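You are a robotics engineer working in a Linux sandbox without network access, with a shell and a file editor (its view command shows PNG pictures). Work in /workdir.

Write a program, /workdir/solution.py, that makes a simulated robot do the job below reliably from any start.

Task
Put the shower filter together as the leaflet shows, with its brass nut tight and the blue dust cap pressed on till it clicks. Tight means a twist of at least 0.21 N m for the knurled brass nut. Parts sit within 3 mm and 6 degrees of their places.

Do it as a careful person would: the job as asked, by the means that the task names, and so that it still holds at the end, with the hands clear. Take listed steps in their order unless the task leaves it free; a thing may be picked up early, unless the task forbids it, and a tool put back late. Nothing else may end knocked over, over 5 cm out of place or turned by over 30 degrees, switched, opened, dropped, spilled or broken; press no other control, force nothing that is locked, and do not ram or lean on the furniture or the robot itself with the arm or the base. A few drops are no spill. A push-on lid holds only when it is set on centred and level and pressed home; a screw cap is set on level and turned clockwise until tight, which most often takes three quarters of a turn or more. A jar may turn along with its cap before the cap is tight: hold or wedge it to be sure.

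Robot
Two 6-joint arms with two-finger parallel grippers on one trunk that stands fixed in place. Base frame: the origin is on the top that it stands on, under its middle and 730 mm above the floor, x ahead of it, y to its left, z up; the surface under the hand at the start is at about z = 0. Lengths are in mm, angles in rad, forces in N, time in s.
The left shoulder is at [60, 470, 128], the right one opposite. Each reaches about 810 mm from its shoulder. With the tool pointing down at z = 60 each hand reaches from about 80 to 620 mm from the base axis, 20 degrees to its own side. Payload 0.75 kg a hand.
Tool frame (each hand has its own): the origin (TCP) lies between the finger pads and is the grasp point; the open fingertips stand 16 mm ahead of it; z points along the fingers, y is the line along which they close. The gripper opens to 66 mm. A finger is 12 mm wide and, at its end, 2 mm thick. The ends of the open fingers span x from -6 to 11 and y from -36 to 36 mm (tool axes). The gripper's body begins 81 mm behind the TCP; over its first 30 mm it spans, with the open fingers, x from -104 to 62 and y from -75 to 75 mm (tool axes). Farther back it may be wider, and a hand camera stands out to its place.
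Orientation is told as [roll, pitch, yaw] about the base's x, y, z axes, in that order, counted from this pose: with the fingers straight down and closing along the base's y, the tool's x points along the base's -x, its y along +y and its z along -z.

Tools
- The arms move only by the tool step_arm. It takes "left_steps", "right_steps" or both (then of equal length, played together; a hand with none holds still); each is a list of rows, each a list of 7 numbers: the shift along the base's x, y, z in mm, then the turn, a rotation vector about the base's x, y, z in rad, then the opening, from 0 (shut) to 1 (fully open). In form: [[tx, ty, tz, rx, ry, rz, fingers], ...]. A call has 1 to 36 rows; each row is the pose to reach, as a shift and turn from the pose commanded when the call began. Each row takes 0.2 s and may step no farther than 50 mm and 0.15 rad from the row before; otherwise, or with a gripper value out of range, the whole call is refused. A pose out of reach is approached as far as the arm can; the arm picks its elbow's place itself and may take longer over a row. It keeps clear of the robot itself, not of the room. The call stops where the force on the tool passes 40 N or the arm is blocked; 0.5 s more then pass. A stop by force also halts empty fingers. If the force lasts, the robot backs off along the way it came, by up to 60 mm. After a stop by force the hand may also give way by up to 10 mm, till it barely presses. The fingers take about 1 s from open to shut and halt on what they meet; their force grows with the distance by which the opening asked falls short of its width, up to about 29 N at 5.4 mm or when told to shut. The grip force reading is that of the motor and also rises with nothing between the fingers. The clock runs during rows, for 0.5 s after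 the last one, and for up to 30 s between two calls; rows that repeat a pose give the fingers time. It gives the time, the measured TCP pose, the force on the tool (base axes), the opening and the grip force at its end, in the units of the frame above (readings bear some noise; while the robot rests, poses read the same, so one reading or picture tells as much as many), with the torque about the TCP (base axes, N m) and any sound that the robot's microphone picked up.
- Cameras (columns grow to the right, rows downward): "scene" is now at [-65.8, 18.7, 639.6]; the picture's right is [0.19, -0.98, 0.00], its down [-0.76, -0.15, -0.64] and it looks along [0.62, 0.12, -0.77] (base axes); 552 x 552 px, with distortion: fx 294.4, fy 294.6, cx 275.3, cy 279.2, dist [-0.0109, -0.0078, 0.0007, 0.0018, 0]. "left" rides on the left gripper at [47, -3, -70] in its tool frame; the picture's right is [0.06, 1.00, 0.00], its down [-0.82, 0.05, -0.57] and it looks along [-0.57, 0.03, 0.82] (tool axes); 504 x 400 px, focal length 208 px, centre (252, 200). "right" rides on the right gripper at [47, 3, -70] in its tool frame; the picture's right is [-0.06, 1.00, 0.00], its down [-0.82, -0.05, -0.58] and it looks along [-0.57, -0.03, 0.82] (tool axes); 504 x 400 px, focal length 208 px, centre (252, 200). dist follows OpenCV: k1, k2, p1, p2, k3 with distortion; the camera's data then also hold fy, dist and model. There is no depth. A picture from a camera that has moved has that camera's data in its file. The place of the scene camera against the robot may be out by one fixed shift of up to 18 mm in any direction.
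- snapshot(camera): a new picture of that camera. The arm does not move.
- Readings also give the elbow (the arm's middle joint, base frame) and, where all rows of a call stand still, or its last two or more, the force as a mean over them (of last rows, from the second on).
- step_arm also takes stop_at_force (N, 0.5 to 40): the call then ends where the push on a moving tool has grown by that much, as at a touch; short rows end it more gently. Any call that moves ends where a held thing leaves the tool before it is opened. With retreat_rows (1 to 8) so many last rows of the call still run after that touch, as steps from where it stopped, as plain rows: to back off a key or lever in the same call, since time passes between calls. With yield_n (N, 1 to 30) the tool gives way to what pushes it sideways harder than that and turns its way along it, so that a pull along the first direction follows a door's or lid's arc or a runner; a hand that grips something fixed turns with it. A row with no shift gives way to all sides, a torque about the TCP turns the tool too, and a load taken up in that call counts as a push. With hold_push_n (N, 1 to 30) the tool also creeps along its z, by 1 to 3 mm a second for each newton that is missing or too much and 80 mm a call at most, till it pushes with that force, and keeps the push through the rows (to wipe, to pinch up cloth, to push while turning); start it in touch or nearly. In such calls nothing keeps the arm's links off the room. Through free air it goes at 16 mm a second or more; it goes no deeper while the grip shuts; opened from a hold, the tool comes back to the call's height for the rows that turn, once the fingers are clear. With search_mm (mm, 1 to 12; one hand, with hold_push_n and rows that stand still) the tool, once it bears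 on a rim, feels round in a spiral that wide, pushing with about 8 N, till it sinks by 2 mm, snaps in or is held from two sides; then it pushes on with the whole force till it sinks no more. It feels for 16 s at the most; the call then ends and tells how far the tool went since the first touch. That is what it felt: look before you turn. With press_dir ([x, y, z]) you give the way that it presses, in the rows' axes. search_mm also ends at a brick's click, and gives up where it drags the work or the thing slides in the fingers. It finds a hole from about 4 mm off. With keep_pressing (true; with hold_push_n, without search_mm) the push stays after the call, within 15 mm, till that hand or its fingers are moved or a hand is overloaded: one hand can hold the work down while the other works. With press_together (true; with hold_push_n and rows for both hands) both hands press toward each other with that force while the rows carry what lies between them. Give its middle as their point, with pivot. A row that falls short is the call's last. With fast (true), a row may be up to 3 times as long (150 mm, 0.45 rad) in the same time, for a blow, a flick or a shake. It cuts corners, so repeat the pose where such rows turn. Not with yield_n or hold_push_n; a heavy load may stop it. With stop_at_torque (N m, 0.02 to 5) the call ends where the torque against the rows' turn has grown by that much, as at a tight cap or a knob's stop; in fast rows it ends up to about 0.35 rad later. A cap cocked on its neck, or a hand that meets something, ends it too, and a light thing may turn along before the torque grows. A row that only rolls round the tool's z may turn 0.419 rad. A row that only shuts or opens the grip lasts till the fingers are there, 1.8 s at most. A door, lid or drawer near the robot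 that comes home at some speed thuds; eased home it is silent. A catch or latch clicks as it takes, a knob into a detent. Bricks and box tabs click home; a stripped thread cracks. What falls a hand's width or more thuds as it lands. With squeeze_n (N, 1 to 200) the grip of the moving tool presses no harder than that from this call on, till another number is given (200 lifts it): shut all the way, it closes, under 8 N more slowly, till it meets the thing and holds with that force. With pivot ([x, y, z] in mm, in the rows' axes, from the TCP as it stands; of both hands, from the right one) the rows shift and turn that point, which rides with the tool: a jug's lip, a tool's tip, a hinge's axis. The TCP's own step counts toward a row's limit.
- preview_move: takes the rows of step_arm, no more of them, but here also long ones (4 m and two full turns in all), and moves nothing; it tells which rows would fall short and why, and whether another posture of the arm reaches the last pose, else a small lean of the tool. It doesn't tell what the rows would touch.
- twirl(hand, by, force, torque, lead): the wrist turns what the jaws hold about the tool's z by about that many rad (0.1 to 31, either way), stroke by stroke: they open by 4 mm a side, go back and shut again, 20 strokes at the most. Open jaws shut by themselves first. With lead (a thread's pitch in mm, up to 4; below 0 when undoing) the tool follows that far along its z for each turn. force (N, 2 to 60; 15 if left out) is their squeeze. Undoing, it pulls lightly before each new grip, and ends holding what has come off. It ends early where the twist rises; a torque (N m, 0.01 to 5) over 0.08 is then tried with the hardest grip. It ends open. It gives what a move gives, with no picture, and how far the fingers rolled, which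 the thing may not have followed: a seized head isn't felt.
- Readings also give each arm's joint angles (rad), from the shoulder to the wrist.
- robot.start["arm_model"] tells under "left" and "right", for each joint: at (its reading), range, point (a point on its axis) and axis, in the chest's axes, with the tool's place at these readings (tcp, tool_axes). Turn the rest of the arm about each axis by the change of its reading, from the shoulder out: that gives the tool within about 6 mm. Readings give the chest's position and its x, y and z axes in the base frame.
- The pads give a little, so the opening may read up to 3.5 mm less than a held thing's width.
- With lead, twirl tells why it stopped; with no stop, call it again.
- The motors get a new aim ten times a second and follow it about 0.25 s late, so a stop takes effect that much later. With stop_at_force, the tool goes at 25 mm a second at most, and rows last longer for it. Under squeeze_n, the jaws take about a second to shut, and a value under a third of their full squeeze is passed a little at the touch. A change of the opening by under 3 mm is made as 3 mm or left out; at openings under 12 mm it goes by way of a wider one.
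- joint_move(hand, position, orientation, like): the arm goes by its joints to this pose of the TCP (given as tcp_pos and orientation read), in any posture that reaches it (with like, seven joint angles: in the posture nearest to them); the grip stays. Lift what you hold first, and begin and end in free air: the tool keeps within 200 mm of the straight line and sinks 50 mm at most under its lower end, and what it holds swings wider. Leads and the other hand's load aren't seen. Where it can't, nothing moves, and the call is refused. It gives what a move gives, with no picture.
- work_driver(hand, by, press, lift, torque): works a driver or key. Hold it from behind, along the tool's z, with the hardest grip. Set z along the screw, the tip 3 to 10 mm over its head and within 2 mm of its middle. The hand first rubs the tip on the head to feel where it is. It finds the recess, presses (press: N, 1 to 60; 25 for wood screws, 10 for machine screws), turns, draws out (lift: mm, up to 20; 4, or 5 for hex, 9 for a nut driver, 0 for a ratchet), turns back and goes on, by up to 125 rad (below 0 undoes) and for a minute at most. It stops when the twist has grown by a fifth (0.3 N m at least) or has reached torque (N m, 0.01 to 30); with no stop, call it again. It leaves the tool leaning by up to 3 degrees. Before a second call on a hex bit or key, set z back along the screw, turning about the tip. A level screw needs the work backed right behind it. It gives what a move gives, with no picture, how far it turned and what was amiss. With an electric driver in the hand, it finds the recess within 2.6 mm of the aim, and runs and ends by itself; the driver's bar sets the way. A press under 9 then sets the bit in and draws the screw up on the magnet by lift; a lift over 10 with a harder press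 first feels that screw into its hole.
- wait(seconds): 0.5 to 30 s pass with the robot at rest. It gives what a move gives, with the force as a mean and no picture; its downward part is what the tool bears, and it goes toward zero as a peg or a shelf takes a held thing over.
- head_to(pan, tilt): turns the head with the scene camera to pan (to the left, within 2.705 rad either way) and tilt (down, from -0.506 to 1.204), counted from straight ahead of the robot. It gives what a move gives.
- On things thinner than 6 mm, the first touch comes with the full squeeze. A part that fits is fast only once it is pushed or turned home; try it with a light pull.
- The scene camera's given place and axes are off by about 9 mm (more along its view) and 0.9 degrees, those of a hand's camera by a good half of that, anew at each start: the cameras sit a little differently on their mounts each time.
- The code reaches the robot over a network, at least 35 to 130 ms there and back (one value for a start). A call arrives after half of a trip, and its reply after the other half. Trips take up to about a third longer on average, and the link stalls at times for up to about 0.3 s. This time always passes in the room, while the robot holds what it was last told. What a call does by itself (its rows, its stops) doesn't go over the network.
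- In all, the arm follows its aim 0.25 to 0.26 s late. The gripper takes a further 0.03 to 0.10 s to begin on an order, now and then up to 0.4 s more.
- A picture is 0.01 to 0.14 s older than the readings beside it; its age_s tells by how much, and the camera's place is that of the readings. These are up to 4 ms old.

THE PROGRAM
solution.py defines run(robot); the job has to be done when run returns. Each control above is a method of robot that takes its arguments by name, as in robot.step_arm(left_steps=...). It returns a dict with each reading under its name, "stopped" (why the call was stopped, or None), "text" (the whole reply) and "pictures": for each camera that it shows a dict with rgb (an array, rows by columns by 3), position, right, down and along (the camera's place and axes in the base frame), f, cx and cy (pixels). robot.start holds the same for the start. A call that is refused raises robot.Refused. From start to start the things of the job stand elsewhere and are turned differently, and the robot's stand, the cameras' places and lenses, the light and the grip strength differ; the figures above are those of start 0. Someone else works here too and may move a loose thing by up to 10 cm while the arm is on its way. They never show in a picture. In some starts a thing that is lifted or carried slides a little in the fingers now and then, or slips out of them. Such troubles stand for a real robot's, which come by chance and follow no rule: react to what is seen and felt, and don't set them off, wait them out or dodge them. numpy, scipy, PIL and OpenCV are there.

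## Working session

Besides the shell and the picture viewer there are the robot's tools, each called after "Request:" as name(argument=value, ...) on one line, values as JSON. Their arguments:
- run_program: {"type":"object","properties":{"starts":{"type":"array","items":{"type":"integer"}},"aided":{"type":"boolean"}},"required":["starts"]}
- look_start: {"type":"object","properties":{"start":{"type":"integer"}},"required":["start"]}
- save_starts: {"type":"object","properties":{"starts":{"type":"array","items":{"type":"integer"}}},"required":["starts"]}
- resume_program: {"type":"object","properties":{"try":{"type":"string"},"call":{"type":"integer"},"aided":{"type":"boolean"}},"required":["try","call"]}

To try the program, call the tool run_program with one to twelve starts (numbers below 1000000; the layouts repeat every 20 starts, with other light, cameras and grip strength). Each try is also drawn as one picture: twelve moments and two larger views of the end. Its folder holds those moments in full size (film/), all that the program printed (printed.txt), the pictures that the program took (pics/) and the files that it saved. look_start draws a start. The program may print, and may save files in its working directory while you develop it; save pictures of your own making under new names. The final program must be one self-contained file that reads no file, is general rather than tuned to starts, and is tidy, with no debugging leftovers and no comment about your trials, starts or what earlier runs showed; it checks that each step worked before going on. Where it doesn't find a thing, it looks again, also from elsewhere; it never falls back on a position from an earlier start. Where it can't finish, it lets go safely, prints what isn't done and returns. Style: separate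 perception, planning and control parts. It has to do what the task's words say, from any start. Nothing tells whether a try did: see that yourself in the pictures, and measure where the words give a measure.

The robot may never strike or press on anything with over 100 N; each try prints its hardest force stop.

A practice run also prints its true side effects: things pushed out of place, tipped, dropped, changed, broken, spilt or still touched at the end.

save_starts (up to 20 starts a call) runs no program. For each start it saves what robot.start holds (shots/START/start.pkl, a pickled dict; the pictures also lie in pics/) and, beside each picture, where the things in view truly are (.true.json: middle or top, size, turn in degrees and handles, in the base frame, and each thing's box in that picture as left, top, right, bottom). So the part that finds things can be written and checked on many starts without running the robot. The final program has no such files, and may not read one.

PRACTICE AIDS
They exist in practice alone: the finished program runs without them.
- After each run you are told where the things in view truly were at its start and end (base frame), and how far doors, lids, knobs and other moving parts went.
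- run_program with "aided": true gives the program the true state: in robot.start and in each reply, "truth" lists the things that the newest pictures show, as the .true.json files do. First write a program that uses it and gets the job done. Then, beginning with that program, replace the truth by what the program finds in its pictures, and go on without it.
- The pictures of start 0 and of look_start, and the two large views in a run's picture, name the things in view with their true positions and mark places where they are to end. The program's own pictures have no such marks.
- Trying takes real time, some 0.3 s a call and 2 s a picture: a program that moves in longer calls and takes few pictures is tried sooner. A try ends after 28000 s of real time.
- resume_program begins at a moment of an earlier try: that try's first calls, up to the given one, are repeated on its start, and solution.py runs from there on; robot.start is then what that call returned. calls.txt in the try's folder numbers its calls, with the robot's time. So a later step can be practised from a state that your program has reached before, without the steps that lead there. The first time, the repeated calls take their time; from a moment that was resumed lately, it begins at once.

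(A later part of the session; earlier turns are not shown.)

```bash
        try:
            d=p.pick(k);c=p.seating(k,d.side,d.grip)[1]
            o.append(f"{k[:3]} {d.side[0]}{np.degrees(np.arctan2(d.grip[0,2],-d.grip[2,2])):3.0f} {d.cost:.1f}+{c:.1f}")
        except Trouble: o.append(k[:3]+' -------')
        w.put(k,w.pose(BASE)@pose_of(SEATS[k]*Z),FLAT,BASE);w.stack.append(k)
        if k==NUT:
            try:
                t=p.turning();h=other_side(t);tool,gap=p.holding(h);w.belief.joints[h,'joints']=w.joints_at(h,w.pose(BASE)@tool)
                o.append(f"T{t[0]} gap {gap} {np.round(p.stroke(t),1)}");w.belief.joints[h,'joints']=p.parking(h)
            except Trouble as e: o.append(str(e))
    s,t=p.pressing();o.append(f"P{s[0]}{np.degrees(np.arccos(-t[2,2])):.0f}")
    print(n,'|'.join(o),round(time.time()-t0),flush=True)
E
echo "" > src/g_job.py; ./build.sh; (OMP_NUM_THREADS=1 python3 dev/reach.py 0 1 2 3 4 5 6 7 8 9 > /tmp/r1.txt 2>&1 & OMP_NUM_THREADS=1 python3 dev/reach.py 10 11 12 13 14 15 16 17 18 19 > /tmp/r2.txt 2>&1; wait); cat /tmp/r1.txt /tmp/r2.txt
```

```text
0 sie l  0 0.5+0.0|whi l  0 0.0+0.0|bla l  0 0.0+0.0|ora l  0 0.0+0.0|cle r 44 0.7+0.1|chr l 12 0.4+0.0|bra l  0 0.4+0.0|Tl gap 58 [-2.3  2.3]|blu r 32 0.9+0.0|Pl0 7
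1 sie l 12 0.6+0.0|whi l 12 0.2+0.0|bla l 12 0.3+0.0|ora l 12 0.2+0.0|cle r 22 0.3+0.0|chr r 12 0.2+0.0|bra r 12 0.5+0.0|Tl gap 58 [-2.3  2.3]|blu r 12 0.4+0.0|Pl9 6
2 sie l 12 0.6+0.0|whi l 12 0.2+0.0|bla l 12 0.2+0.0|ora l 12 0.2+0.0|cle r 42 0.6+0.1|chr r 22 0.6+0.1|bra r 22 0.7+0.1|Tl gap 58 [-2.3  2.3]|blu r 22 0.7+0.1|Pl9 5
3 sie l  0 0.5+0.0|whi l  0 0.0+0.0|bla l  0 0.2+0.0|ora l  0 0.0+0.0|cle r 12 0.2+0.0|chr r  0 0.1+0.0|bra r  0 0.4+0.0|Tr gap 58 [-1.2  2.3]|blu r-15 0.5+0.1|Pr0 5
4 sie l 12 0.3+0.0|whi l 12 0.2+0.0|bla l 12 0.3+0.0|ora l 12 0.2+0.0|cle r 22 0.4+0.0|chr r 12 0.3+0.0|bra r 12 0.5+0.0|Tl gap 58 [-2.3  2.3]|blu r 12 0.4+0.0|Pl9 6
5 sie l  0 0.2+0.0|whi l  0 0.0+0.0|bla l  0 0.0+0.0|ora l  0 0.0+0.0|cle r 44 0.7+0.0|chr r 32 0.4+0.0|bra r 32 1.0+0.0|Tl gap 58 [-2.3  2.3]|blu r 32 0.9+0.0|Pl0 6
6 sie l  0 0.5+0.0|whi l  0 0.0+0.0|bla l  0 0.1+0.0|ora l  0 0.1+0.0|cle r 22 0.3+0.1|chr r 12 0.4+0.1|bra r 12 0.5+0.1|Tl gap 58 [-2.3  2.3]|blu r 12 0.5+0.1|Pl0 6
7 sie l 22 1.0+0.0|whi r  0 0.1+0.0|bla l 22 0.4+0.0|ora l 22 0.3+0.0|cle r 12 0.2+0.0|chr r  0 0.2+0.0|bra r  0 0.4+0.0|Tr gap 58 [-2.3  2.3]|blu r  0 0.6+0.0|Pr0 6
8 sie l  0 0.5+0.0|whi l  0 0.0+0.0|bla l-15 0.3+0.1|ora l  0 0.1+0.0|cle r 22 0.4+0.0|chr r  0 0.2+0.0|bra r  0 0.4+0.0|Tl gap 58 [-2.3  2.3]|blu r-15 0.6+0.1|Pl0 6
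9 sie l  0 0.5+0.0|whi l  0 0.0+0.0|bla l  0 0.0+0.0|ora l  0 0.0+0.0|cle r 12 0.2+0.0|chr r  0 0.2+0.0|bra r  0 0.5+0.0|Tl gap 58 [-2.3  2.3]|blu r  0 0.3+0.0|Pr0 7
10 sie l  0 0.5+0.0|whi l  0 0.1+0.0|bla l  0 0.3+0.0|ora l  0 0.1+0.0|cle l 22 0.3+0.0|chr r 32 0.5+0.0|bra r 32 1.0+0.0|Tl gap 58 [-2.3  2.3]|blu r-32 0.7+0.2|Pl0 5
11 sie l 12 0.6+0.0|whi l 12 0.2+0.0|bla l  0 0.0+0.1|ora l  0 0.0+0.1|cle r 44 0.7+0.1|chr l 32 0.8+0.0|bra r 32 1.0+0.0|Tl gap 12 [-2.3  2.3]|blu r 32 0.9+0.0|Pl9 6
12 sie l  0 0.5+0.0|whi l-32 0.5+0.1|bla l  0 0.0+0.0|ora l  0 0.1+0.0|cle l  0 0.0+0.1|chr l 32 0.7+0.0|bra r 32 1.0+0.1|Tl gap 58 [-2.3  2.3]|blu r 32 0.9+0.1|Pl0 5
13 sie l  0 0.3+0.0|whi l  0 0.0+0.0|bla l  0 0.1+0.0|ora l  0 0.0+0.0|cle l 22 0.3+0.0|chr r 22 0.5+0.0|bra r 22 0.8+0.0|Tl gap 58 [-2.3  2.3]|blu r 22 0.7+0.0|Pl0 6
14 sie l  0 0.5+0.0|whi l  0 0.0+0.0|bla l  0 0.0+0.0|ora l  0 0.0+0.0|cle r 22 0.3+0.0|chr r 12 0.4+0.0|bra r 12 0.5+0.0|Tl gap 58 [-2.3  2.3]|blu r 12 0.4+0.0|Pl0 6
15 sie l 12 0.6+0.0|whi l 12 0.2+0.0|bla l  0 0.0+0.2|ora l 12 0.2+0.0|cle r 12 0.1+0.0|chr r  0 0.2+0.0|bra r  0 0.4+0.0|Tl gap 58 [-2.3  2.3]|blu r  0 0.3+0.0|Pr0 6
16 sie l 12 0.6+0.0|whi l 12 0.2+0.0|bla l 12 0.2+0.0|ora l 12 0.2+0.0|cle r  0 0.1+0.2|chr r  0 0.3+0.0|bra r  0 0.4+0.0|Tr gap 58 [-2.3  2.3]|blu r  0 0.3+0.0|Pr0 6
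17 sie l 12 0.6+0.0|whi l 12 0.2+0.0|bla l 12 0.1+0.0|ora l 12 0.2+0.0|cle r 32 0.5+0.2|chr r 32 0.8+0.0|bra l  0 0.4+0.1|Tl gap 12 [-2.3  2.3]|blu r 32 0.9+0.0|Pl9 7
18 sie l  0 0.5+0.0|whi l  0 0.0+0.0|bla l  0 0.1+0.0|ora l  0 0.0+0.0|cle r 22 0.3+0.0|chr r 12 0.4+0.0|bra r 12 0.5+0.0|Tl gap 58 [-2.3  2.3]|blu r-137 2.1+inf|Pl0 7
19 sie l  0 0.5+0.0|whi l  0 0.0+0.0|bla l  0 0.2+0.0|ora l  0 0.0+0.0|cle r 22 0.3+0.0|chr r 12 0.2+0.0|bra r 12 0.5+0.0|Tl gap 58 [-2.3  2.3]|blu r 12 0.4+0.0|Pl0 7
```

```bash
cd /workdir && wc -l src/*.py && cat src/a_*.py src/b_*.py
```

```text
   87 src/a_geometry.py
  178 src/b_things.py
  114 src/c_robot.py
  620 src/d_perception.py
  351 src/e_planning.py
  162 src/f_control.py
    1 src/g_job.py
 1513 total
"""Puts the shower filter together: stacks its parts on the post, tightens the nut, presses the cap on.

Lengths are in mm and angles in rad. A pose is a 4 x 4 matrix; a motion is a shift and a
rotation vector, six numbers. The file has these parts: geometry, models of the things and
of the robot, perception, planning, control, and the job itself.
"""
import itertools
from dataclasses import dataclass

import cv2
import numpy as np
from scipy.sparse.csgraph import dijkstra
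from scipy.spatial.transform import Rotation

RANDOM = np.random.default_rng(0)
X, Y, Z = np.eye(3)


class Trouble(Exception):
    """A step did not work out."""


# ----------------------------------------------------------------------------------------
# Geometry
# ----------------------------------------------------------------------------------------

def pose_of(position=(0, 0, 0), turn=(0, 0, 0)):
    """Pose(s) from position(s) and rotation vector(s)."""
    position, turn = np.broadcast_arrays(np.asarray(position, float), np.asarray(turn, float))
    pose = np.zeros(turn.shape[:-1] + (4, 4))
    rotation = Rotation.from_rotvec(turn.reshape(-1, 3).copy()).as_matrix()
    pose[..., :3, :3] = rotation.reshape(turn.shape + (3,))
    pose[..., :3, 3] = position
    pose[..., 3, 3] = 1
    return pose


def turned(axis, angle):
    return pose_of(turn=np.multiply.outer(angle, axis))


def moved(motion):
    return pose_of(motion[..., :3], motion[..., 3:])


def shifted(pose, shift):
    """The pose shifted along the axes of the frame that it is given in."""
    return pose_of(shift) @ pose


def inverse(pose):
    return np.linalg.inv(pose)


def turn_of(rotation):
    return Rotation.from_matrix(rotation[:3, :3]).as_rotvec()


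def motion_between(start, end):
    """The motion, in the axes of start, that takes it to end."""
    step = inverse(start) @ end
    return np.r_[step[:3, 3], turn_of(step)]


def place(pose, points):
    """Points given in the pose's frame, in the frame that the pose is given in."""
    return points @ np.swapaxes(pose[..., :3, :3], -1, -2) + pose[..., None, :3, 3]


def adjoint(pose):
    """Matrix that restates a small motion of the pose's frame in the outer frame."""
    rotation = pose[:3, :3]
    lever = np.cross(pose[:3, 3], rotation.T).T
    return np.block([[rotation, lever], [np.zeros((3, 3)), rotation]])


def length(vectors):
    return np.linalg.norm(vectors, axis=-1)


def unit(vectors):
    return vectors / np.maximum(length(vectors), 1e-9)[..., None]


def heading(angle):
    """Level unit vector(s) at that angle from x."""
    return np.stack([np.cos(angle), np.sin(angle), np.zeros_like(angle, float)], -1)


# ----------------------------------------------------------------------------------------
# Models of the things
# ----------------------------------------------------------------------------------------

@dataclass(frozen=True)
class Solid:
    """A cylinder about z between two heights; with half_width, a box of that footprint."""
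    radius: float
    low: float
    high: float
    half_width: float = 0.0

    def distance(self, points):
        """Distance of points from the surface, negative inside."""
        if self.half_width:
            beyond = [abs(points[..., 0]) - self.radius, abs(points[..., 1]) - self.half_width]
        else:
            beyond = [length(points[..., :2]) - self.radius]
        beyond.append(np.maximum(self.low - points[..., 2], points[..., 2] - self.high))
        beyond = np.stack(beyond, -1)
        return length(np.maximum(beyond, 0)) + np.minimum(beyond.max(-1), 0)

    def hides(self, points, eye, margin):
        """Which points lie behind or inside the solid, grown by margin, for that eye."""
        rays = eye - points
        slabs = [(2, self.low - margin, self.high + margin)]
        enter, leave = np.zeros(len(points)), np.ones(len(points))
        radius = self.radius + margin
        with np.errstate(all="ignore"):
            if self.half_width:
                width = self.half_width + margin
                slabs += [(0, -radius, radius), (1, -width, width)]
            else:
                square = (rays[:, :2] ** 2).sum(1)
                middle = -(points[:, :2] * rays[:, :2]).sum(1) / square
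                half = np.sqrt(middle ** 2 - ((points[:, :2] ** 2).sum(1) - radius ** 2) / square)
                enter, leave = np.maximum(enter, middle - half), np.minimum(leave, middle + half)
            for axis, low, high in slabs:
                ends = (np.array([[low], [high]]) - points[:, axis]) / rays[:, axis]
                enter, leave = np.maximum(enter, ends.min(0)), np.minimum(leave, ends.max(0))
        return enter < leave

    def ring(self, count, scale, margin, heights):
        """Points round the solid: its outline times scale, plus margin."""
        way = heading(np.arange(count) * 2.39996)
        size = np.array([self.radius, self.half_width or self.radius, 0])
        if self.half_width:
            way /= abs(way).max(1, keepdims=True)
        return way * (size * np.reshape(scale, (-1, 1)) + margin) + np.outer(heights, Z)

    def silhouette(self, eye):
        """The straight edges that part the solid from its background, as pairs of ends."""
        if not self.half_width:
            if length(eye[:2]) < 1.1 * self.radius:
                return []
            angles = np.arctan2(eye[1], eye[0]) + np.arccos(self.radius / length(eye[:2])) * np.array([-1, 1])
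            return [(foot + self.low * Z, foot + self.high * Z) for foot in self.radius * heading(angles)]
        edges, size = [], np.array([self.radius, self.half_width, 0])
        for out in (X, -X, Y, -Y):
            middle = out * size + (self.low if out @ (eye - out * size) > 0 else self.high) * Z
            half = 0.9 * np.cross(Z, out) * size
            edges.append((middle - half, middle + half))
        return edges


class Shape:
    """Solids, circular edges (radius, height) and the colour by which a thing is known."""

    def __init__(self, colour, solids, rims=(), two_ended=False, bore=0.0, error=0.1):
        self.colour, self.solids, self.two_ended = colour, [Solid(*s) for s in solids], two_ended
        self.bore = bore
        self.error = error * np.array([1, 1, 1, 0.005, 0.005, 0.005])
        self.height = max(solid.high for solid in self.solids)
        self.rims = [*rims, *((r, self.height - z) for r, z in rims if two_ended)]
        body = self.solids[0]
        self.radius, self.round = body.radius, not body.half_width
        self.middle = pose_of((body.low + body.high) / 2 * Z)
        share = (np.arange(48) + 0.5) / 48
        heights = body.low + (body.high - body.low) * (0.1 + 0.8 * (share * 17 % 1))
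        margin = 2 + 0.3 * min(body.radius, 40) + 0.3 * min(body.high - body.low, 25)
        self.inner = body.ring(48, 0.45 + 0.47 * np.sqrt(share), 0, heights)
        self.outer = body.ring(48, 1, margin, heights)

    def centre(self, pose):
        return (pose @ self.middle)[..., :3, 3]

    def ends(self, pose):
        """The pose and, if both ends are alike, the same turned end for end."""
        return [pose] + [pose @ pose_of(self.height * Z, np.pi * X)] * self.two_ended

    def pivot(self, pose):
        """A frame at the centre with the base frame's axes, as the shape at that pose sees it."""
        return inverse(pose) @ pose_of(self.centre(pose))

    def edges(self, eye, pixel):
        """Points along the edges, about three pixels apart, and the edges' directions there."""
        lines = [edge for solid in self.solids for edge in solid.silhouette(eye)]
        samples = [sample_line(start, end, 3 * pixel) for start, end in lines]
        for radius, height in self.rims:
            count = int(np.clip(2 * radius / pixel, 10, 90))
            out = heading(np.arange(count) * 2 * np.pi / count)
            samples.append((radius * out + height * Z, np.cross(Z, out)))
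        points, directions = map(np.concatenate, zip(*samples))
        seen = ~self.hides(points, eye, -0.3)
        return points[seen], directions[seen]

    def hides(self, points, eye, margin):
        return np.any([solid.hides(points, eye, margin) for solid in self.solids], axis=0)

    def distance(self, points):
        return np.min([solid.distance(points) for solid in self.solids], axis=0)


class Leaflet(Shape):
    """The leaning sheet. Only its lower half stands out, against the table."""

    def __init__(self):
        super().__init__("white", [(148.5, -2, 0, 210)], error=4.0)
        self.inner, self.outer = (cloud[cloud[:, 0] < 0] for cloud in (self.inner, self.outer))

    def edges(self, eye, pixel):
        points, directions = super().edges(eye, pixel)
        return points[points[:, 0] < 0], directions[points[:, 0] < 0]


def sample_line(start, end, spacing):
    count = int(np.clip(length(end - start) / spacing, 1, 40))
    share = (np.arange(count)[:, None] + 0.5) / count
    return start + share * (end - start), np.tile(unit(end - start), (count, 1))


def cartridge(colour):
    return Shape(colour, [(21.55, 0, 24)], [(21.55, 0), (6.4, 0)], two_ended=True)


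BASE, SIEVE, WHITE, BLACK, ORANGE, SLEEVE, TOP, NUT, CAP, LEAFLET = (
    "filter base", "sieve disc", "white cartridge", "black cartridge", "orange cartridge",
    "clear sleeve", "chrome top", "brass nut", "blue cap", "leaflet")
BOARDS = ("board", "other board")
BOARD_HEIGHT, PLATE_HEIGHT, POST_HEIGHT, LEAFLET_LEAN = 8.0, 8.0, 166.0, 0.47

SHAPES = {
    LEAFLET: Leaflet(),
    BASE: Shape("steel", [(44, 0, 8, 44), (29.05, 8, 34.6), (23.6, 34.6, 38), (6.15, 38, 141), (6, 141, 164.2),
                          (5, 164.2, 166)], [(29.05, 34.6), (23.6, 38), (6, 164.2), (5, 166)]),
    **{name: Shape("board", [(95, 0, BOARD_HEIGHT, 95)], error=1.0) for name in BOARDS},
    SIEVE: Shape("teal", [(22, 0, 10)], [(22, 0), (19, 0), (9.4, 0), (6.3, 0)], two_ended=True),
    BLACK: cartridge("black"),
    ORANGE: cartridge("orange"),
    CAP: Shape("blue", [(10, 0, 13.1), (8.6, 13.1, 15.2)], [(10, 0), (10, 13.1), (8.6, 15.2), (6.2, 0)], bore=6.2),
    WHITE: cartridge("white"),
    TOP: Shape("chrome", [(29.1, 5, 15.7), (23.7, 0, 5), (26.2, 15.7, 19)],
               [(29.1, 5), (29.1, 15.7), (26.2, 19), (6, 19), (23.7, 0), (6, 0)]),
    SLEEVE: Shape("clear", [(27.9, 0, 94)], [(27.9, 0), (24.1, 0)], two_ended=True),
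    NUT: Shape("brass", [(15, 0, 12)], [(15, 0), (5.75, 0)], two_ended=True),
}

# The parts in the leaflet's order, each with the height at which its underside comes to rest on the post.
SEATS = {SIEVE: 38.5, WHITE: 48.5, BLACK: 72.5, ORANGE: 96.5, SLEEVE: 34.6, TOP: 123.6, NUT: 152.3, CAP: 158.5}
NUT_TIGHT_HEIGHT, THREAD_PITCH = 142.4, 1.5

# Colours, as means and spreads of (lightness, red over green, green over blue), all
# logarithmic and counted from the colour of the table.
COLOURS = {
    "table": [((0, 0, 0), (0.17, 0.04, 0.06)), ((-0.45, 0, 0), (0.3, 0.06, 0.08))],
    "board": [((0.15, -0.055, 0.085), (0.16, 0.025, 0.04))],
    "white": [((0.58, -0.23, -0.24), (0.18, 0.05, 0.07))],
    "steel": [((0.35, -0.25, -0.26), (0.3, 0.05, 0.06))],
    "chrome": [((0.2, -0.24, -0.26), (0.5, 0.06, 0.07)), ((0.1, -0.15, -0.19), (0.4, 0.05, 0.06))],
    "clear": [((0.06, -0.24, -0.19), (0.15, 0.08, 0.09))],
    "teal": [((-0.05, -1.0, -0.38), (0.3, 0.4, 0.12)), ((0.1, -0.45, -0.3), (0.2, 0.12, 0.07))],
    "black": [((-0.9, -0.25, -0.3), (0.35, 0.09, 0.11)), ((-1.7, -0.25, -0.3), (0.4, 0.15, 0.15))],
    "orange": [((0.05, 0.27, 0.37), (0.28, 0.08, 0.13))],
    "brass": [((-0.1, 0, 0.6), (0.45, 0.09, 0.28))],
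    "blue": [((-0.1, -0.66, -0.75), (0.4, 0.22, 0.17))],
}
```

```bash
cd /workdir && cat src/d_*.py
```

```text
# ----------------------------------------------------------------------------------------
# Perception
# ----------------------------------------------------------------------------------------

class View:
    """One picture, freed of distortion, with maps of its edges and colours."""

    DIRECTIONS = 8

    def __init__(self, picture):
        self.rgb, self.focal = picture["rgb"], picture["f"]
        self.centre = np.array([picture["cx"], picture["cy"]]) - 0.5
        if "dist" in picture:
            lens = np.array([[self.focal, 0, self.centre[0]], [0, picture["fy"], self.centre[1]], [0, 0, 1]])
            square = lens.copy()
            square[1, 1] = self.focal
            self.rgb = cv2.undistort(self.rgb, lens, np.array(picture["dist"]), None, square)
        self.smooth = cv2.GaussianBlur(self.rgb.astype(np.float32), (0, 0), 0.6)
        self.size = np.array(self.rgb.shape[1::-1])
        self.open = np.zeros(self.rgb.shape[:2], np.uint8)
        self.open[4:-4, 4:-4] = 1
        self.likeness = {}

    def project(self, points):
        """Pixels of points given in the camera's frame; far outside for those behind it."""
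        return points[..., :2] * (self.focal / np.maximum(points[..., 2:], 1e-3)) + self.centre

    def read(self, image, points, *layer):
        pixels = np.rint(np.clip(self.project(points), 0, self.size - 1)).astype(int)
        return image[(*layer, pixels[..., 1], pixels[..., 0])]

    def cover(self, corners, margin):
        """Leaves out what the hull of these corners hides."""
        points = np.linspace(corners[:, None], corners[None], 8).reshape(-1, 3)
        pixels = self.project(points[points[:, 2] > 8])
        if len(pixels):
            hull = cv2.convexHull(np.rint(pixels).astype(np.int32))
            cv2.fillConvexPoly(self.open, hull, 0)
            cv2.polylines(self.open, [hull], True, 0, 2 * margin + 1)

    def table_colour(self, points):
        """Colour of the wood among these points of the table, or None if too little shows."""
        colours = np.log(self.read(self.smooth, points[self.read(self.open, points) > 0]) + 6)
        wood = colours[colours[:, 0] - colours[:, 2] > 0.2]
        return np.median(wood, axis=0) if len(wood) > 60 else None

    def develop(self, table):
        """Works out the maps, with the table's colour as the measure of light and cast."""
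        red, green, blue = np.moveaxis(np.log(self.smooth + 6) - table.astype(np.float32), -1, 0)
        self.tones = np.stack([(red + green + blue) / 3, red - green, green - blue], -1)
        self.wood = self.density("table") + self.density("board")
        self.levels = self.smooth * np.float32(100 / np.exp(table.mean()))
        soft = cv2.GaussianBlur(self.levels, (0, 0), 0.7)
        across, down = (cv2.Sobel(soft, cv2.CV_32F, *order, scale=1 / 8) for order in ((1, 0), (0, 1)))
        xx, xy, yy = ((a * b).sum(-1) for a, b in ((across, across), (across, down), (down, down)))
        normals = heading(np.arange(self.DIRECTIONS) * np.pi / self.DIRECTIONS).astype(np.float32)
        steep = np.sqrt([abs(c * c * xx + 2 * c * s * xy + s * s * yy) for c, s, _ in normals])
        self.edge = (steep - np.roll(steep, self.DIRECTIONS // 2, 0)) / (steep.max(0) + 5) * self.open

    def density(self, colour):
        return sum(np.exp(-0.5 * (((self.tones - np.float32(mean)) / np.float32(spread)) ** 2).sum(-1))
                   / np.float32(np.prod(spread)) for mean, spread in COLOURS[colour])

    def like(self, colour):
        """For each pixel, the chance that it shows that colour rather than wood."""
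        if colour not in self.likeness:
            own = self.density(colour)
            rest = self.density("table") if colour == "board" else self.wood
            self.likeness[colour] = own / (own + rest + 5) * self.open
        return self.likeness[colour]

    def nearest_edges(self, pixels, normals, reach):
        """How far along each normal the most fitting edge lies, in pixels, and its strength."""
        steps = np.arange(-reach - 1, reach + 1.01, 0.5)
        profile = 0
        for aside in (-1, 0, 1):
            at = (pixels + aside * normals[:, ::-1] * [1, -1])[:, None] + steps[:, None] * normals[:, None]
            profile = profile + cv2.remap(self.levels, at.astype(np.float32), None, cv2.INTER_CUBIC) / 3
        slope = length(profile[:, 2:] - profile[:, :-2])
        before, here, after, steps = slope[:, :-2], slope[:, 1:-1], slope[:, 2:], steps[2:-2]
        merit = ((here >= before) & (here >= after)) * np.sqrt(here) * np.exp(-1.4 * (steps / reach) ** 2)
        best = np.arange(len(pixels)), merit.argmax(1)
        bend = np.minimum(before[best] - 2 * here[best] + after[best], -1e-6)
        found = merit[best] > 0
        return steps[best[1]] + found * 0.25 * (before[best] - after[best]) / bend, found * here[best]


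class Match:
    """One guess at a shape's pose, seen from the camera, and how well the picture bears it out."""

    def __init__(self, expected, covariance, unlikely=0.0, premise=None):
        self.expected, self.covariance, self.unlikely, self.premise = expected, covariance, unlikely, premise
        self.pose, self.spread = expected, 1.3 * np.linalg.cholesky(covariance)
        self.score = 0.0        # edges and colour together
        self.colour = 0.0       # share of the shape that shows its colour
        self.support = 0.0      # share of its edges that lie on edges of the picture
        self.information = None

    def pin(self, middle, slack):
        """Confines the search to within slack of the line of sight to the shape's middle."""
        ray = unit(inverse(self.pose @ middle)[:3, 3])
        across = (np.eye(3) - np.outer(ray, ray)) @ adjoint(inverse(middle))[:3] / slack
        self.spread = np.linalg.cholesky(np.linalg.inv(np.linalg.inv(self.covariance) + across.T @ across))

    @property
    def surprise(self):
        """Distance from the expected pose, in sigmas."""
        motion = motion_between(self.expected, self.pose)
        return np.sqrt(motion @ np.linalg.solve(self.covariance, motion))

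    @property
    def worth(self):
        return self.score + 0.5 * self.support - 0.01 * self.surprise ** 2 - self.unlikely


class Matcher:
    """Finds the pose of one shape in one picture.

    Others and riders, (pose, shape) each, may hide it; the riders' poses are in its own frame.
    """

    def __init__(self, view, shape, others=(), riders=()):
        self.view, self.shape, self.others, self.riders = view, shape, others, riders

    def visible(self, points, pose):
        """Which of the shape's own points show when it has that pose."""
        points = place(pose, points)
        seen = self.view.read(self.view.open, points) > 0
        for where, shape in [*self.others, *((pose @ seat, shape) for seat, shape in self.riders)]:
            back = inverse(where)
            seen &= ~shape.hides(place(back, points), back[:3, 3], 1.0)
        return seen

    def edges(self, pose):
        pixel = length((pose @ self.shape.middle)[:3, 3]) / self.view.focal
        return self.shape.edges(inverse(pose)[:3, 3], pixel)

    def shares_in_view(self, pose):
        """The shares of the shape's edges and of its body that show."""
        edges = self.visible(self.edges(pose)[0], pose)
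        return edges.sum() / max(len(edges), 1), self.visible(self.shape.inner, pose).mean()

    def outline(self, pose):
        """The edge points that show at this pose, and their normals in the picture."""
        points, directions = self.edges(pose)
        seen = self.visible(points, pose)
        points, directions = points[seen], directions[seen]
        run = self.view.project(place(pose, points + 0.01 * directions)) - self.view.project(place(pose, points))
        return points, unit(run[:, ::-1] * [1, -1])

    def colour_scores(self, poses, inner, outer):
        like = self.view.like(self.shape.colour)
        inside, outside = (self.view.read(like, place(poses, cloud)).sum(-1) / max(len(cloud), 8)
                           for cloud in (inner, outer))
        return inside, inside - outside

    def bore_score(self, pose, tries):
        """For a shape that is open at the bottom alone: is the end in view dark inside as it should be?"""
        eye = inverse(pose @ self.shape.middle)[:3, 3]
        ring = heading(np.arange(8) * np.pi / 4)
        inside, wall = (self.view.read(self.view.tones[..., 0],
                                       place(tries, ring * radius + (eye[2] > 0) * self.shape.height * Z)).mean(-1)
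                        for radius in (0.4 * self.shape.bore, (self.shape.bore + self.shape.radius) / 2))
        facing = np.clip(2.5 * unit(eye)[2], -1, 1)
        return -0.3 * np.clip(facing * (wall - inside - 0.22) / 0.15, 0, 1)

    def rate(self, match, tries):
        """Moves the match to the best of the tried poses, all of them close to it."""
        pose = match.pose
        points, normals = self.outline(pose)
        layer = np.rint(np.arctan2(normals[:, 1], normals[:, 0]) / np.pi * View.DIRECTIONS).astype(int)
        thin = slice(None, None, len(points) // 120 + 1)
        edges = self.view.read(self.view.edge, place(tries, points[thin]), layer[thin] % View.DIRECTIONS)
        clouds = (cloud[self.visible(cloud, pose)] for cloud in (self.shape.inner, self.shape.outer))
        inside, contrast = self.colour_scores(tries, *clouds)
        scores = edges.sum(-1) / max(edges.shape[-1], 12) + 0.5 * contrast
        if self.shape.bore:
            scores += self.bore_score(pose, tries)
        best = scores.argmax()
        match.pose, match.score, match.colour = tries[best], scores[best], inside[best]

    def refine(self, match):
        """Fits the edges to a fraction of a pixel, weighed against what was expected."""
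        prior = np.linalg.inv(match.covariance)
        for reach in (3, 3, 2, 2, 2, 2):
            points, normals = self.outline(match.pose)
            if len(points) < 8:
                match.score = match.support = 0.0
                return
            seen = place(match.pose, points)
            pixels = self.view.project(seen)
            offsets, strength = self.view.nearest_edges(pixels, normals, reach)
            pull = np.c_[normals, -(normals * seen[:, :2]).sum(1) / seen[:, 2]] * self.view.focal / seen[:, 2:]
            pull = pull @ match.pose[:3, :3]
            swelling = np.sign((normals * (pixels - pixels.mean(0))).sum(1))
            effect = np.c_[pull, np.cross(points, pull), swelling]
            weights = np.clip(strength / 8, 0, 1) ** 2 / (1 + (offsets / (0.25 * reach)) ** 2) ** 2
            weights *= min(1, 30 / len(points)) / 0.35 ** 2
            normal, moment = (effect.T * weights) @ effect, effect.T @ (weights * offsets)
            coupling = normal[:6, 6] / (normal[6, 6] + 1 / 0.25 ** 2)
            match.information = normal[:6, :6] - np.outer(coupling, normal[6, :6])
            moment = moment[:6] - coupling * moment[6] - prior @ motion_between(match.expected, match.pose)
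            match.pose = match.pose @ moved(np.linalg.solve(match.information + prior, moment))
        match.support = np.mean(np.clip(strength / 5, 0, 1) * np.exp(-(offsets / 1.0) ** 2))
        self.rate(match, match.pose[None])

    def best(self, matches):
        """Searches at random round each match, ever narrower and dropping the worst, then refines."""
        matches = list(matches)
        for stage in range(6):
            count = 1200 if stage == 0 and len(matches) < 4 else 300
            for match in matches:
                motions = RANDOM.normal(size=(count, 6)) @ match.spread.T * 0.6 ** stage
                motions[0] = 0
                self.rate(match, match.pose @ moved(motions))
            matches.sort(key=lambda match: -match.worth)
            del matches[max(4, len(matches) // 2):]
        for match in matches:
            self.refine(match)
        return max(matches, key=lambda match: match.worth)


class Belief:
    """A tree of poses with one joint Gaussian over their errors: a Kalman filter.

    An entry is a pose in its parent's frame, or the offsets of an arm's six joints.
    """

    def __init__(self):
        self.covariance = np.zeros((0, 0))
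        self.slots, self.values, self.parents, self.joints = {}, {}, {}, {}

    def declare(self, key, value, sigma, parent=None, about=np.eye(4)):
        """Starts an entry anew; sigma is in its own axes, for turns about the given frame."""
        if key not in self.slots:
            self.slots[key] = slice(len(self.covariance), len(self.covariance) + 6)
            self.covariance = np.pad(self.covariance, (0, 6))
        self.values[key], self.parents[key] = value, parent
        self.forget(key, 0, sigma, about)

    def forget(self, key, kept, sigma, about=np.eye(4)):
        """Scales an entry's error by kept and adds a new, independent one."""
        slot, root = self.slots[key], adjoint(about) * sigma
        self.covariance[slot] *= kept
        self.covariance[:, slot] *= kept
        self.covariance[slot, slot] += root @ root.T

    def chain(self, key):
        """The entry's pose in the base frame, and how all the errors move it."""
        if key is None:
            return np.eye(4), np.zeros((6, len(self.covariance)))
        pose, effect = self.chain(self.parents[key])
        if key in self.joints:
            tool, motions = joint_motions(self.joints[key] + self.values[key])
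            effect[:, self.slots[key]] += adjoint(pose) @ motions
            return pose @ tool, effect
        pose = pose @ self.values[key]
        effect[:, self.slots[key]] += adjoint(pose)
        return pose, effect

    def pose(self, key):
        return self.chain(key)[0]

    def relative(self, observer, key, error):
        """The entry as the observer should see it: pose, effect of the errors, covariance."""
        (eye, eye_effect), (pose, effect) = self.chain(observer), self.chain(key)
        effect = adjoint(inverse(pose)) @ (effect - eye_effect)
        return inverse(eye) @ pose, effect, effect @ self.covariance @ effect.T + np.diag(error) ** 2

    def correct(self, observer, key, error, seen, information):
        """Takes in a fit that has already been weighed against the expected pose."""
        expected, effect, covariance = self.relative(observer, key, error)
        gain = self.covariance @ effect.T @ np.linalg.inv(covariance)
        change = gain @ motion_between(expected, seen)
        gained = covariance - np.linalg.inv(np.linalg.inv(covariance) + information)
        self.covariance -= gain @ gained @ gain.T
        self.covariance = (self.covariance + self.covariance.T) / 2
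        for entry, slot in self.slots.items():
            value = self.values[entry]
            self.values[entry] = value + change[slot] if entry in self.joints else value @ moved(change[slot])


PLAY = np.array([0.35, 0.35, 0.35, 0.0012, 0.0012, 0.0012])


def table_grid(step):
    """Places on the table where things may stand."""
< truncated lines 290-325 >
...eturn list(turned(Z, np.arange(6) * np.pi / 12))
    return [pose_of(BOARD_HEIGHT / 2 * Z)] + lying_poses(shape) * (name == SLEEVE)


class World:
    """Where the arms, the cameras and the things truly are, as learnt from pictures."""

    def __init__(self, robot):
        self.robot, self.belief = robot, Belief()
        self.located = set()    # things whose place is known
        self.studied = set()    # of those, the ones that a hand's camera has made out in full
        self.held = dict.fromkeys(SIDES)
        self.stack = []         # the parts that sit on the base
        self.shoulders, self.mounts, self.gaps, self.table_colours = {}, {}, {}, {}
        start, declare = robot.start, self.belief.declare
        for side in SIDES:
            self.shoulders[side] = shoulder_pose(start, side)
            self.mounts[side] = inverse(read_tool(start, side)) @ read_camera(start["pictures"][side])
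            declare((side, "shoulder"), self.shoulders[side], [3, 3, 3, 0.006, 0.006, 0.004])
            declare((side, "joints"), np.zeros(6), [0.015, 0.01, 0.01, 0.04, 0.03, 0.04], (side, "shoulder"))
            declare((side, "tool"), np.eye(4), PLAY, (side, "joints"))
            declare(side, self.mounts[side], [6, 6, 7, 0.01, 0.01, 0.01], (side, "tool"))
            self.belief.joints[side, "joints"] = joints_for(inverse(self.shoulders[side]) @ read_tool(start, side))
        declare("head", read_camera(start["pictures"]["scene"]), 0)
        declare("scene", np.eye(4), [12, 12, 14, 0.015, 0.015, 0.015], "head")
        self.note(start)

    # The arms

    def note(self, reading):
        for side in SIDES:
            self.note_tool(side, read_tool(reading, side))
            self.gaps[side] = reading[side + "_finger_gap"]

    def note_tool(self, side, tool):
        """Takes the tool's pose as read. The arm's play changes as it travels."""
        joints = joints_for(inverse(self.shoulders[side]) @ tool)
        kept = np.exp(-abs(joints - self.joints(side)).sum() / 0.6)
        self.belief.joints[side, "joints"] = joints
        self.belief.values[side, "tool"] = moved(kept * motion_between(np.eye(4), self.belief.values[side, "tool"]))
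        self.belief.forget((side, "tool"), kept, PLAY * np.sqrt(1 - kept ** 2))

    def joints(self, side):
        return self.belief.joints[side, "joints"]

    def tool(self, side):
        return self.belief.pose((side, "tool"))

    def links_at(self, side, joints):
        """True poses of the links and the tool at these joint readings."""
        values = self.belief.values
        *links, tool = (values[side, "shoulder"] @ link for link in link_poses(joints + values[side, "joints"]))
        return [*links, tool @ values[side, "tool"]]

    def joints_at(self, side, tool):
        """Joint readings at which the tool truly has that pose."""
        values = self.belief.values
        flange = inverse(values[side, "shoulder"]) @ tool @ inverse(values[side, "tool"])
        return joints_for(flange) - values[side, "joints"]

    # The things

    def pose(self, name):
        return self.belief.pose(name)

    def centre(self, name):
        return SHAPES[name].centre(self.pose(name))

    def neighbours(self, name):
        """The other located things, without those that ride on this one."""
        return self.located - {name, *(self.stack if name == BASE else ())}

    def on_post(self, frame, height):
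        """The pose on the post's axis at that height, turned about it like the frame."""
        base = self.pose(BASE)
        way = (inverse(base) @ frame)[:2, 0]
        return base @ pose_of(height * Z, np.arctan2(way[1], way[0]) * Z)

    def from_post(self, name):
        """The middle of a part's underside, in the base's frame."""
        return (inverse(self.pose(BASE)) @ self.pose(name))[:3, 3]

    def nearest_step(self, point):
        """How far a point lies outside the nearest board or foot plate, and in what direction."""
        steps = [(np.inf, X)]
        for name in self.located & {BASE, *BOARDS}:
            pose = self.pose(name)
            local = place(inverse(pose), point)[0] * [1, 1, 0]
            beyond = abs(local) - SHAPES[name].radius
            outward = np.maximum(beyond, 0) if beyond.max() > 0 else 1.0 * (beyond == beyond[:2].max())
            steps.append((length(outward) if beyond.max() > 0 else beyond.max(),
                          pose[:3, :3] @ unit(outward * np.sign(local))))
        return min(steps, key=lambda step: step[0])

    def put(self, name, pose, sigma, parent=None):
        """Takes the thing to be at that pose, within sigma in base axes, riding on the parent."""
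        self.belief.declare(name, inverse(self.belief.pose(parent)) @ pose, sigma, parent, SHAPES[name].pivot(pose))
        self.located.add(name)

    def loosen(self, name, sigma):
        """Allows for the thing having moved by about sigma, in base axes."""
        self.belief.forget(name, 1, sigma, SHAPES[name].pivot(self.pose(name)))

    def lose(self, name):
        self.located.discard(name)
        self.studied.discard(name)
        if name in self.stack:
            self.stack.remove(name)

    def holder(self, name):
        return next((side for side in SIDES if self.held[side] == name), None)

    # Pictures

    def snapshot(self, camera):
        return Sight(self, camera, self.robot.snapshot(camera=camera)["pictures"][camera])


class Sight:
    """One picture set against the world, to find things in it and to correct the world by."""

    def __init__(self, world, camera, picture):
        self.world, self.belief, self.camera, self.view = world, world.belief, camera, View(picture)
        if camera in SIDES:
            world.note_tool(camera, read_camera(picture) @ inverse(world.mounts[camera]))
        else:
            self.belief.values["head"] = read_camera(picture)
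        bare = self.view.open.copy()
        self.cover_robot()
        table = self.view.table_colour(place(self.from_base(), self.bare_table()))
        if table is not None:
            world.table_colours[camera] = table
        self.view.open, covered = bare, self.view.open
        self.view.develop(world.table_colours.get(camera, np.log([140, 102, 74])))
        self.bare, self.view.open = bare, covered

    def from_base(self):
        return inverse(self.belief.pose(self.camera))

    def cover_robot(self):
        world, from_base = self.world, self.from_base()
        for side in SIDES:
            links = world.links_at(side, world.joints(side))
            for link, corners in ARM_HULLS + HAND_HULLS * (side != self.camera):
                pose = world.shoulders[side] if link is None else links[link]
                self.view.cover(place(from_base @ pose, corners), 4)
            for corners in Fingers(world.gaps[side]).corners:
                self.view.cover(place(from_base @ links[-1], corners), 4)
        if self.camera == "scene":
            self.view.cover(place(from_base, rod_corners(HEAD_POST.radius, 0, 60)), 4)

    def bare_table(self):
        points = table_grid(12)
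        for name in self.world.located:
            points = points[SHAPES[name].distance(place(inverse(self.world.pose(name)), points)) > 12]
        return points

    def matcher(self, name):
        from_base = self.from_base()
        others = [(from_base @ self.world.pose(other), SHAPES[other])
                  for other in self.world.neighbours(name) - set(BOARDS)]
        riders = [(self.belief.values[part], SHAPES[part]) for part in self.world.stack if name == BASE]
        return Matcher(self.view, SHAPES[name], others, riders)

    def expect(self, key, shape, *more):
        expected, _, covariance = self.belief.relative(self.camera, key, shape.error)
        return Match(expected, covariance, *more)

    def accept(self, key, shape, match):
        self.belief.correct(self.camera, key, shape.error, match.pose, match.information)

    def set_camera(self):
        """Learns from the fingers' edges how the hand's camera sits on its mount."""
        key, fingers = (self.camera, "tool"), Fingers(self.world.gaps[self.camera])
        self.view.open, covered = self.bare, self.view.open
        match = Matcher(self.view, fingers).best(self.expect(key, fingers) for _ in range(3))
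        self.view.open = covered
        if match.support > 0.6:
            self.accept(key, fingers, match)

    def track(self, name, slack):
        """Looks for a located thing at its place or, less readily, within slack of it.

        Tells True if it is there, False if it is gone, and None if the picture doesn't say.
        """
        matcher, shape, pose = self.matcher(name), SHAPES[name], self.world.pose(name)
        edge_share, body_share = matcher.shares_in_view(self.from_base() @ pose)
        if edge_share < 0.3:
            return None
        matches = [self.expect(name, shape) for _ in range(2)]
        if slack is not None:
            root = adjoint(shape.pivot(pose)) * slack
            matches += [Match(matches[0].expected, matches[0].covariance + root @ root.T, 0.08, slack)
                        for _ in range(3)]
        match = matcher.best(matches)
        if match.support < (0.55 if match.colour > 0.25 else 0.7) or match.surprise > 5:
            return False if body_share > 0.6 and match.colour < 0.25 else None
        if match.premise is not None:
            self.world.loosen(name, match.premise)
        self.accept(name, shape, match)
        return True

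    def candidates(self, name, matcher, near, reach):
        """The places, best first, where the picture shows the thing's colour in its size."""
        shape, from_base = SHAPES[name], self.from_base()
        spots = table_grid(np.clip(shape.radius / 4, 3, 12))
        if near is not None:
            spots = spots[length((spots - near)[:, :2]) < reach]
        spots = spots[Matcher(self.view, shape, matcher.others).visible(spots + shape.middle[:3, 3], from_base)]
        for other in self.world.neighbours(name):
            if (other in BOARDS) == (name in BOARDS):
                points = place(inverse(self.world.pose(other)), spots + 8 * Z)
                spots = spots[SHAPES[other].distance(points) > 0.4 * shape.radius]
        poses = np.concatenate([shifted(pose, spots) for pose in usual_poses(name)])
        thin = slice(None, None, 2)
        _, scores = matcher.colour_scores(from_base @ poses, shape.inner[thin], shape.outer[thin])
        middles, found = shape.centre(poses), []
        while len(found) < 3 and len(scores) and scores.max() > 0.12:
            found.append(poses[scores.argmax()])
            scores[length(middles - middles[scores.argmax()]) < 1.5 * shape.radius] = 0
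        return found

    def in_line(self, pose, shape, point):
        """The pose shifted level until the shape's centre is on the line of sight to the point."""
        centre, ray = shape.centre(pose), point - self.belief.pose(self.camera)[:3, 3]
        return shifted(pose, point + ray * (centre[2] - point[2]) / ray[2] - centre)

    def rests(self, name, candidate):
        """How a thing at about that place may rest: (pose, sigma, how unlikely that is) each."""
        shape, spot = SHAPES[name], SHAPES[name].centre(candidate)
        if not shape.round:
            return [(candidate, FLAT, 0)]
        if self.camera == "scene":
            return [(self.in_line(pose, shape, spot), PROPPED, 0) for pose in usual_poses(name)]
        outside, outward = self.world.nearest_step(spot)
        rests = [(pose, LOOSE, 0.05) for pose in lying_poses(shape)]
        for flipped, pose in enumerate(upright_poses(shape)):
            ways = [(pose, FLAT, 0.15 * (outside < shape.radius - 8)),
                    (shifted(pose, BOARD_HEIGHT * Z), FLAT, 0.15 * (outside > 8))]
            if -4 < outside < 1.3 * shape.radius + 6:
                ways += [(propped(shape, outside, outward) @ pose, PROPPED, 0.03)] * 2
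            ways += [(pose_of(6 * Z, 0.3 * hinge) @ pose, LOOSE, 0.2) for hinge in heading(np.arange(5) * 0.4 * np.pi)]
            rests += [(pose, sigma, unlikely + 0.03 * flipped) for pose, sigma, unlikely in ways]
        return [(self.in_line(pose, shape, spot), *more) for pose, *more in rests]

    def find(self, name, near=None, reach=0.0):
        """Seeks the thing anew, anywhere or within reach of a place; tells whether it was found."""
        shape, matcher, matches = SHAPES[name], self.matcher(name), []
        candidates = self.candidates(name, matcher, near, reach)
        if name in self.world.located and shape.round:
            candidates = candidates[:2] + [self.world.pose(name)]
        for candidate in candidates:
            for pose, sigma, unlikely in self.rests(name, candidate):
                self.belief.declare("guess", pose, sigma, about=shape.pivot(pose))
                matches.append(self.expect("guess", shape, unlikely, (pose, sigma)))
                matches[-1].pin(shape.middle, np.clip(0.25 * shape.radius, 3, 10))
        if not matches:
            return False
        match = matcher.best(matches)
        if match.worth < 0.65 or match.colour < 0.2 and match.support < 0.7:
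            return False
        pose, sigma = match.premise
        if shape.round and length(match.pose[:3, 3]) > 220:
            sigma = np.maximum(sigma, [0, 0, 4, 0.1, 0.1, 0])
        self.world.put(name, pose, sigma)
        match.expected, _, match.covariance = self.belief.relative(self.camera, name, shape.error)
        matcher.refine(match)
        self.accept(name, shape, match)
        if self.camera != "scene":
            self.world.studied.add(name)
        return True

    def review(self, anew=None, slack=None):
        """Checks the things near the camera against the world; returns those that it made out.

        The thing named by anew is sought afresh; slack tells how far others may have moved.
        """
        world, seen = self.world, set()
        slack = {BASE: SHOVED, **{name: SLID for name in world.held.values()}, **(slack or {})}
        for name in [name for name in SHAPES if name in world.located - {*world.stack[:-2]}]:
            shape, spot, pose = SHAPES[name], world.centre(name), self.from_base() @ world.pose(name)
            distance, found = length(shape.centre(pose)), None
            if name == anew:
                found = False
            elif name in world.studied or not shape.round:
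                found = self.track(name, slack.get(name)) if distance < 400 or name == LEAFLET else None
            elif distance < 330 and self.matcher(name).shares_in_view(pose)[1] > 0.9:
                found = False
            if found is False and name not in world.stack and not world.holder(name):
                found = self.find(name, spot, 130)
                if not found and name in SEATS:
                    world.lose(name)
            if found:
                seen.add(name)
                world.studied.add(name)
        return seen
```

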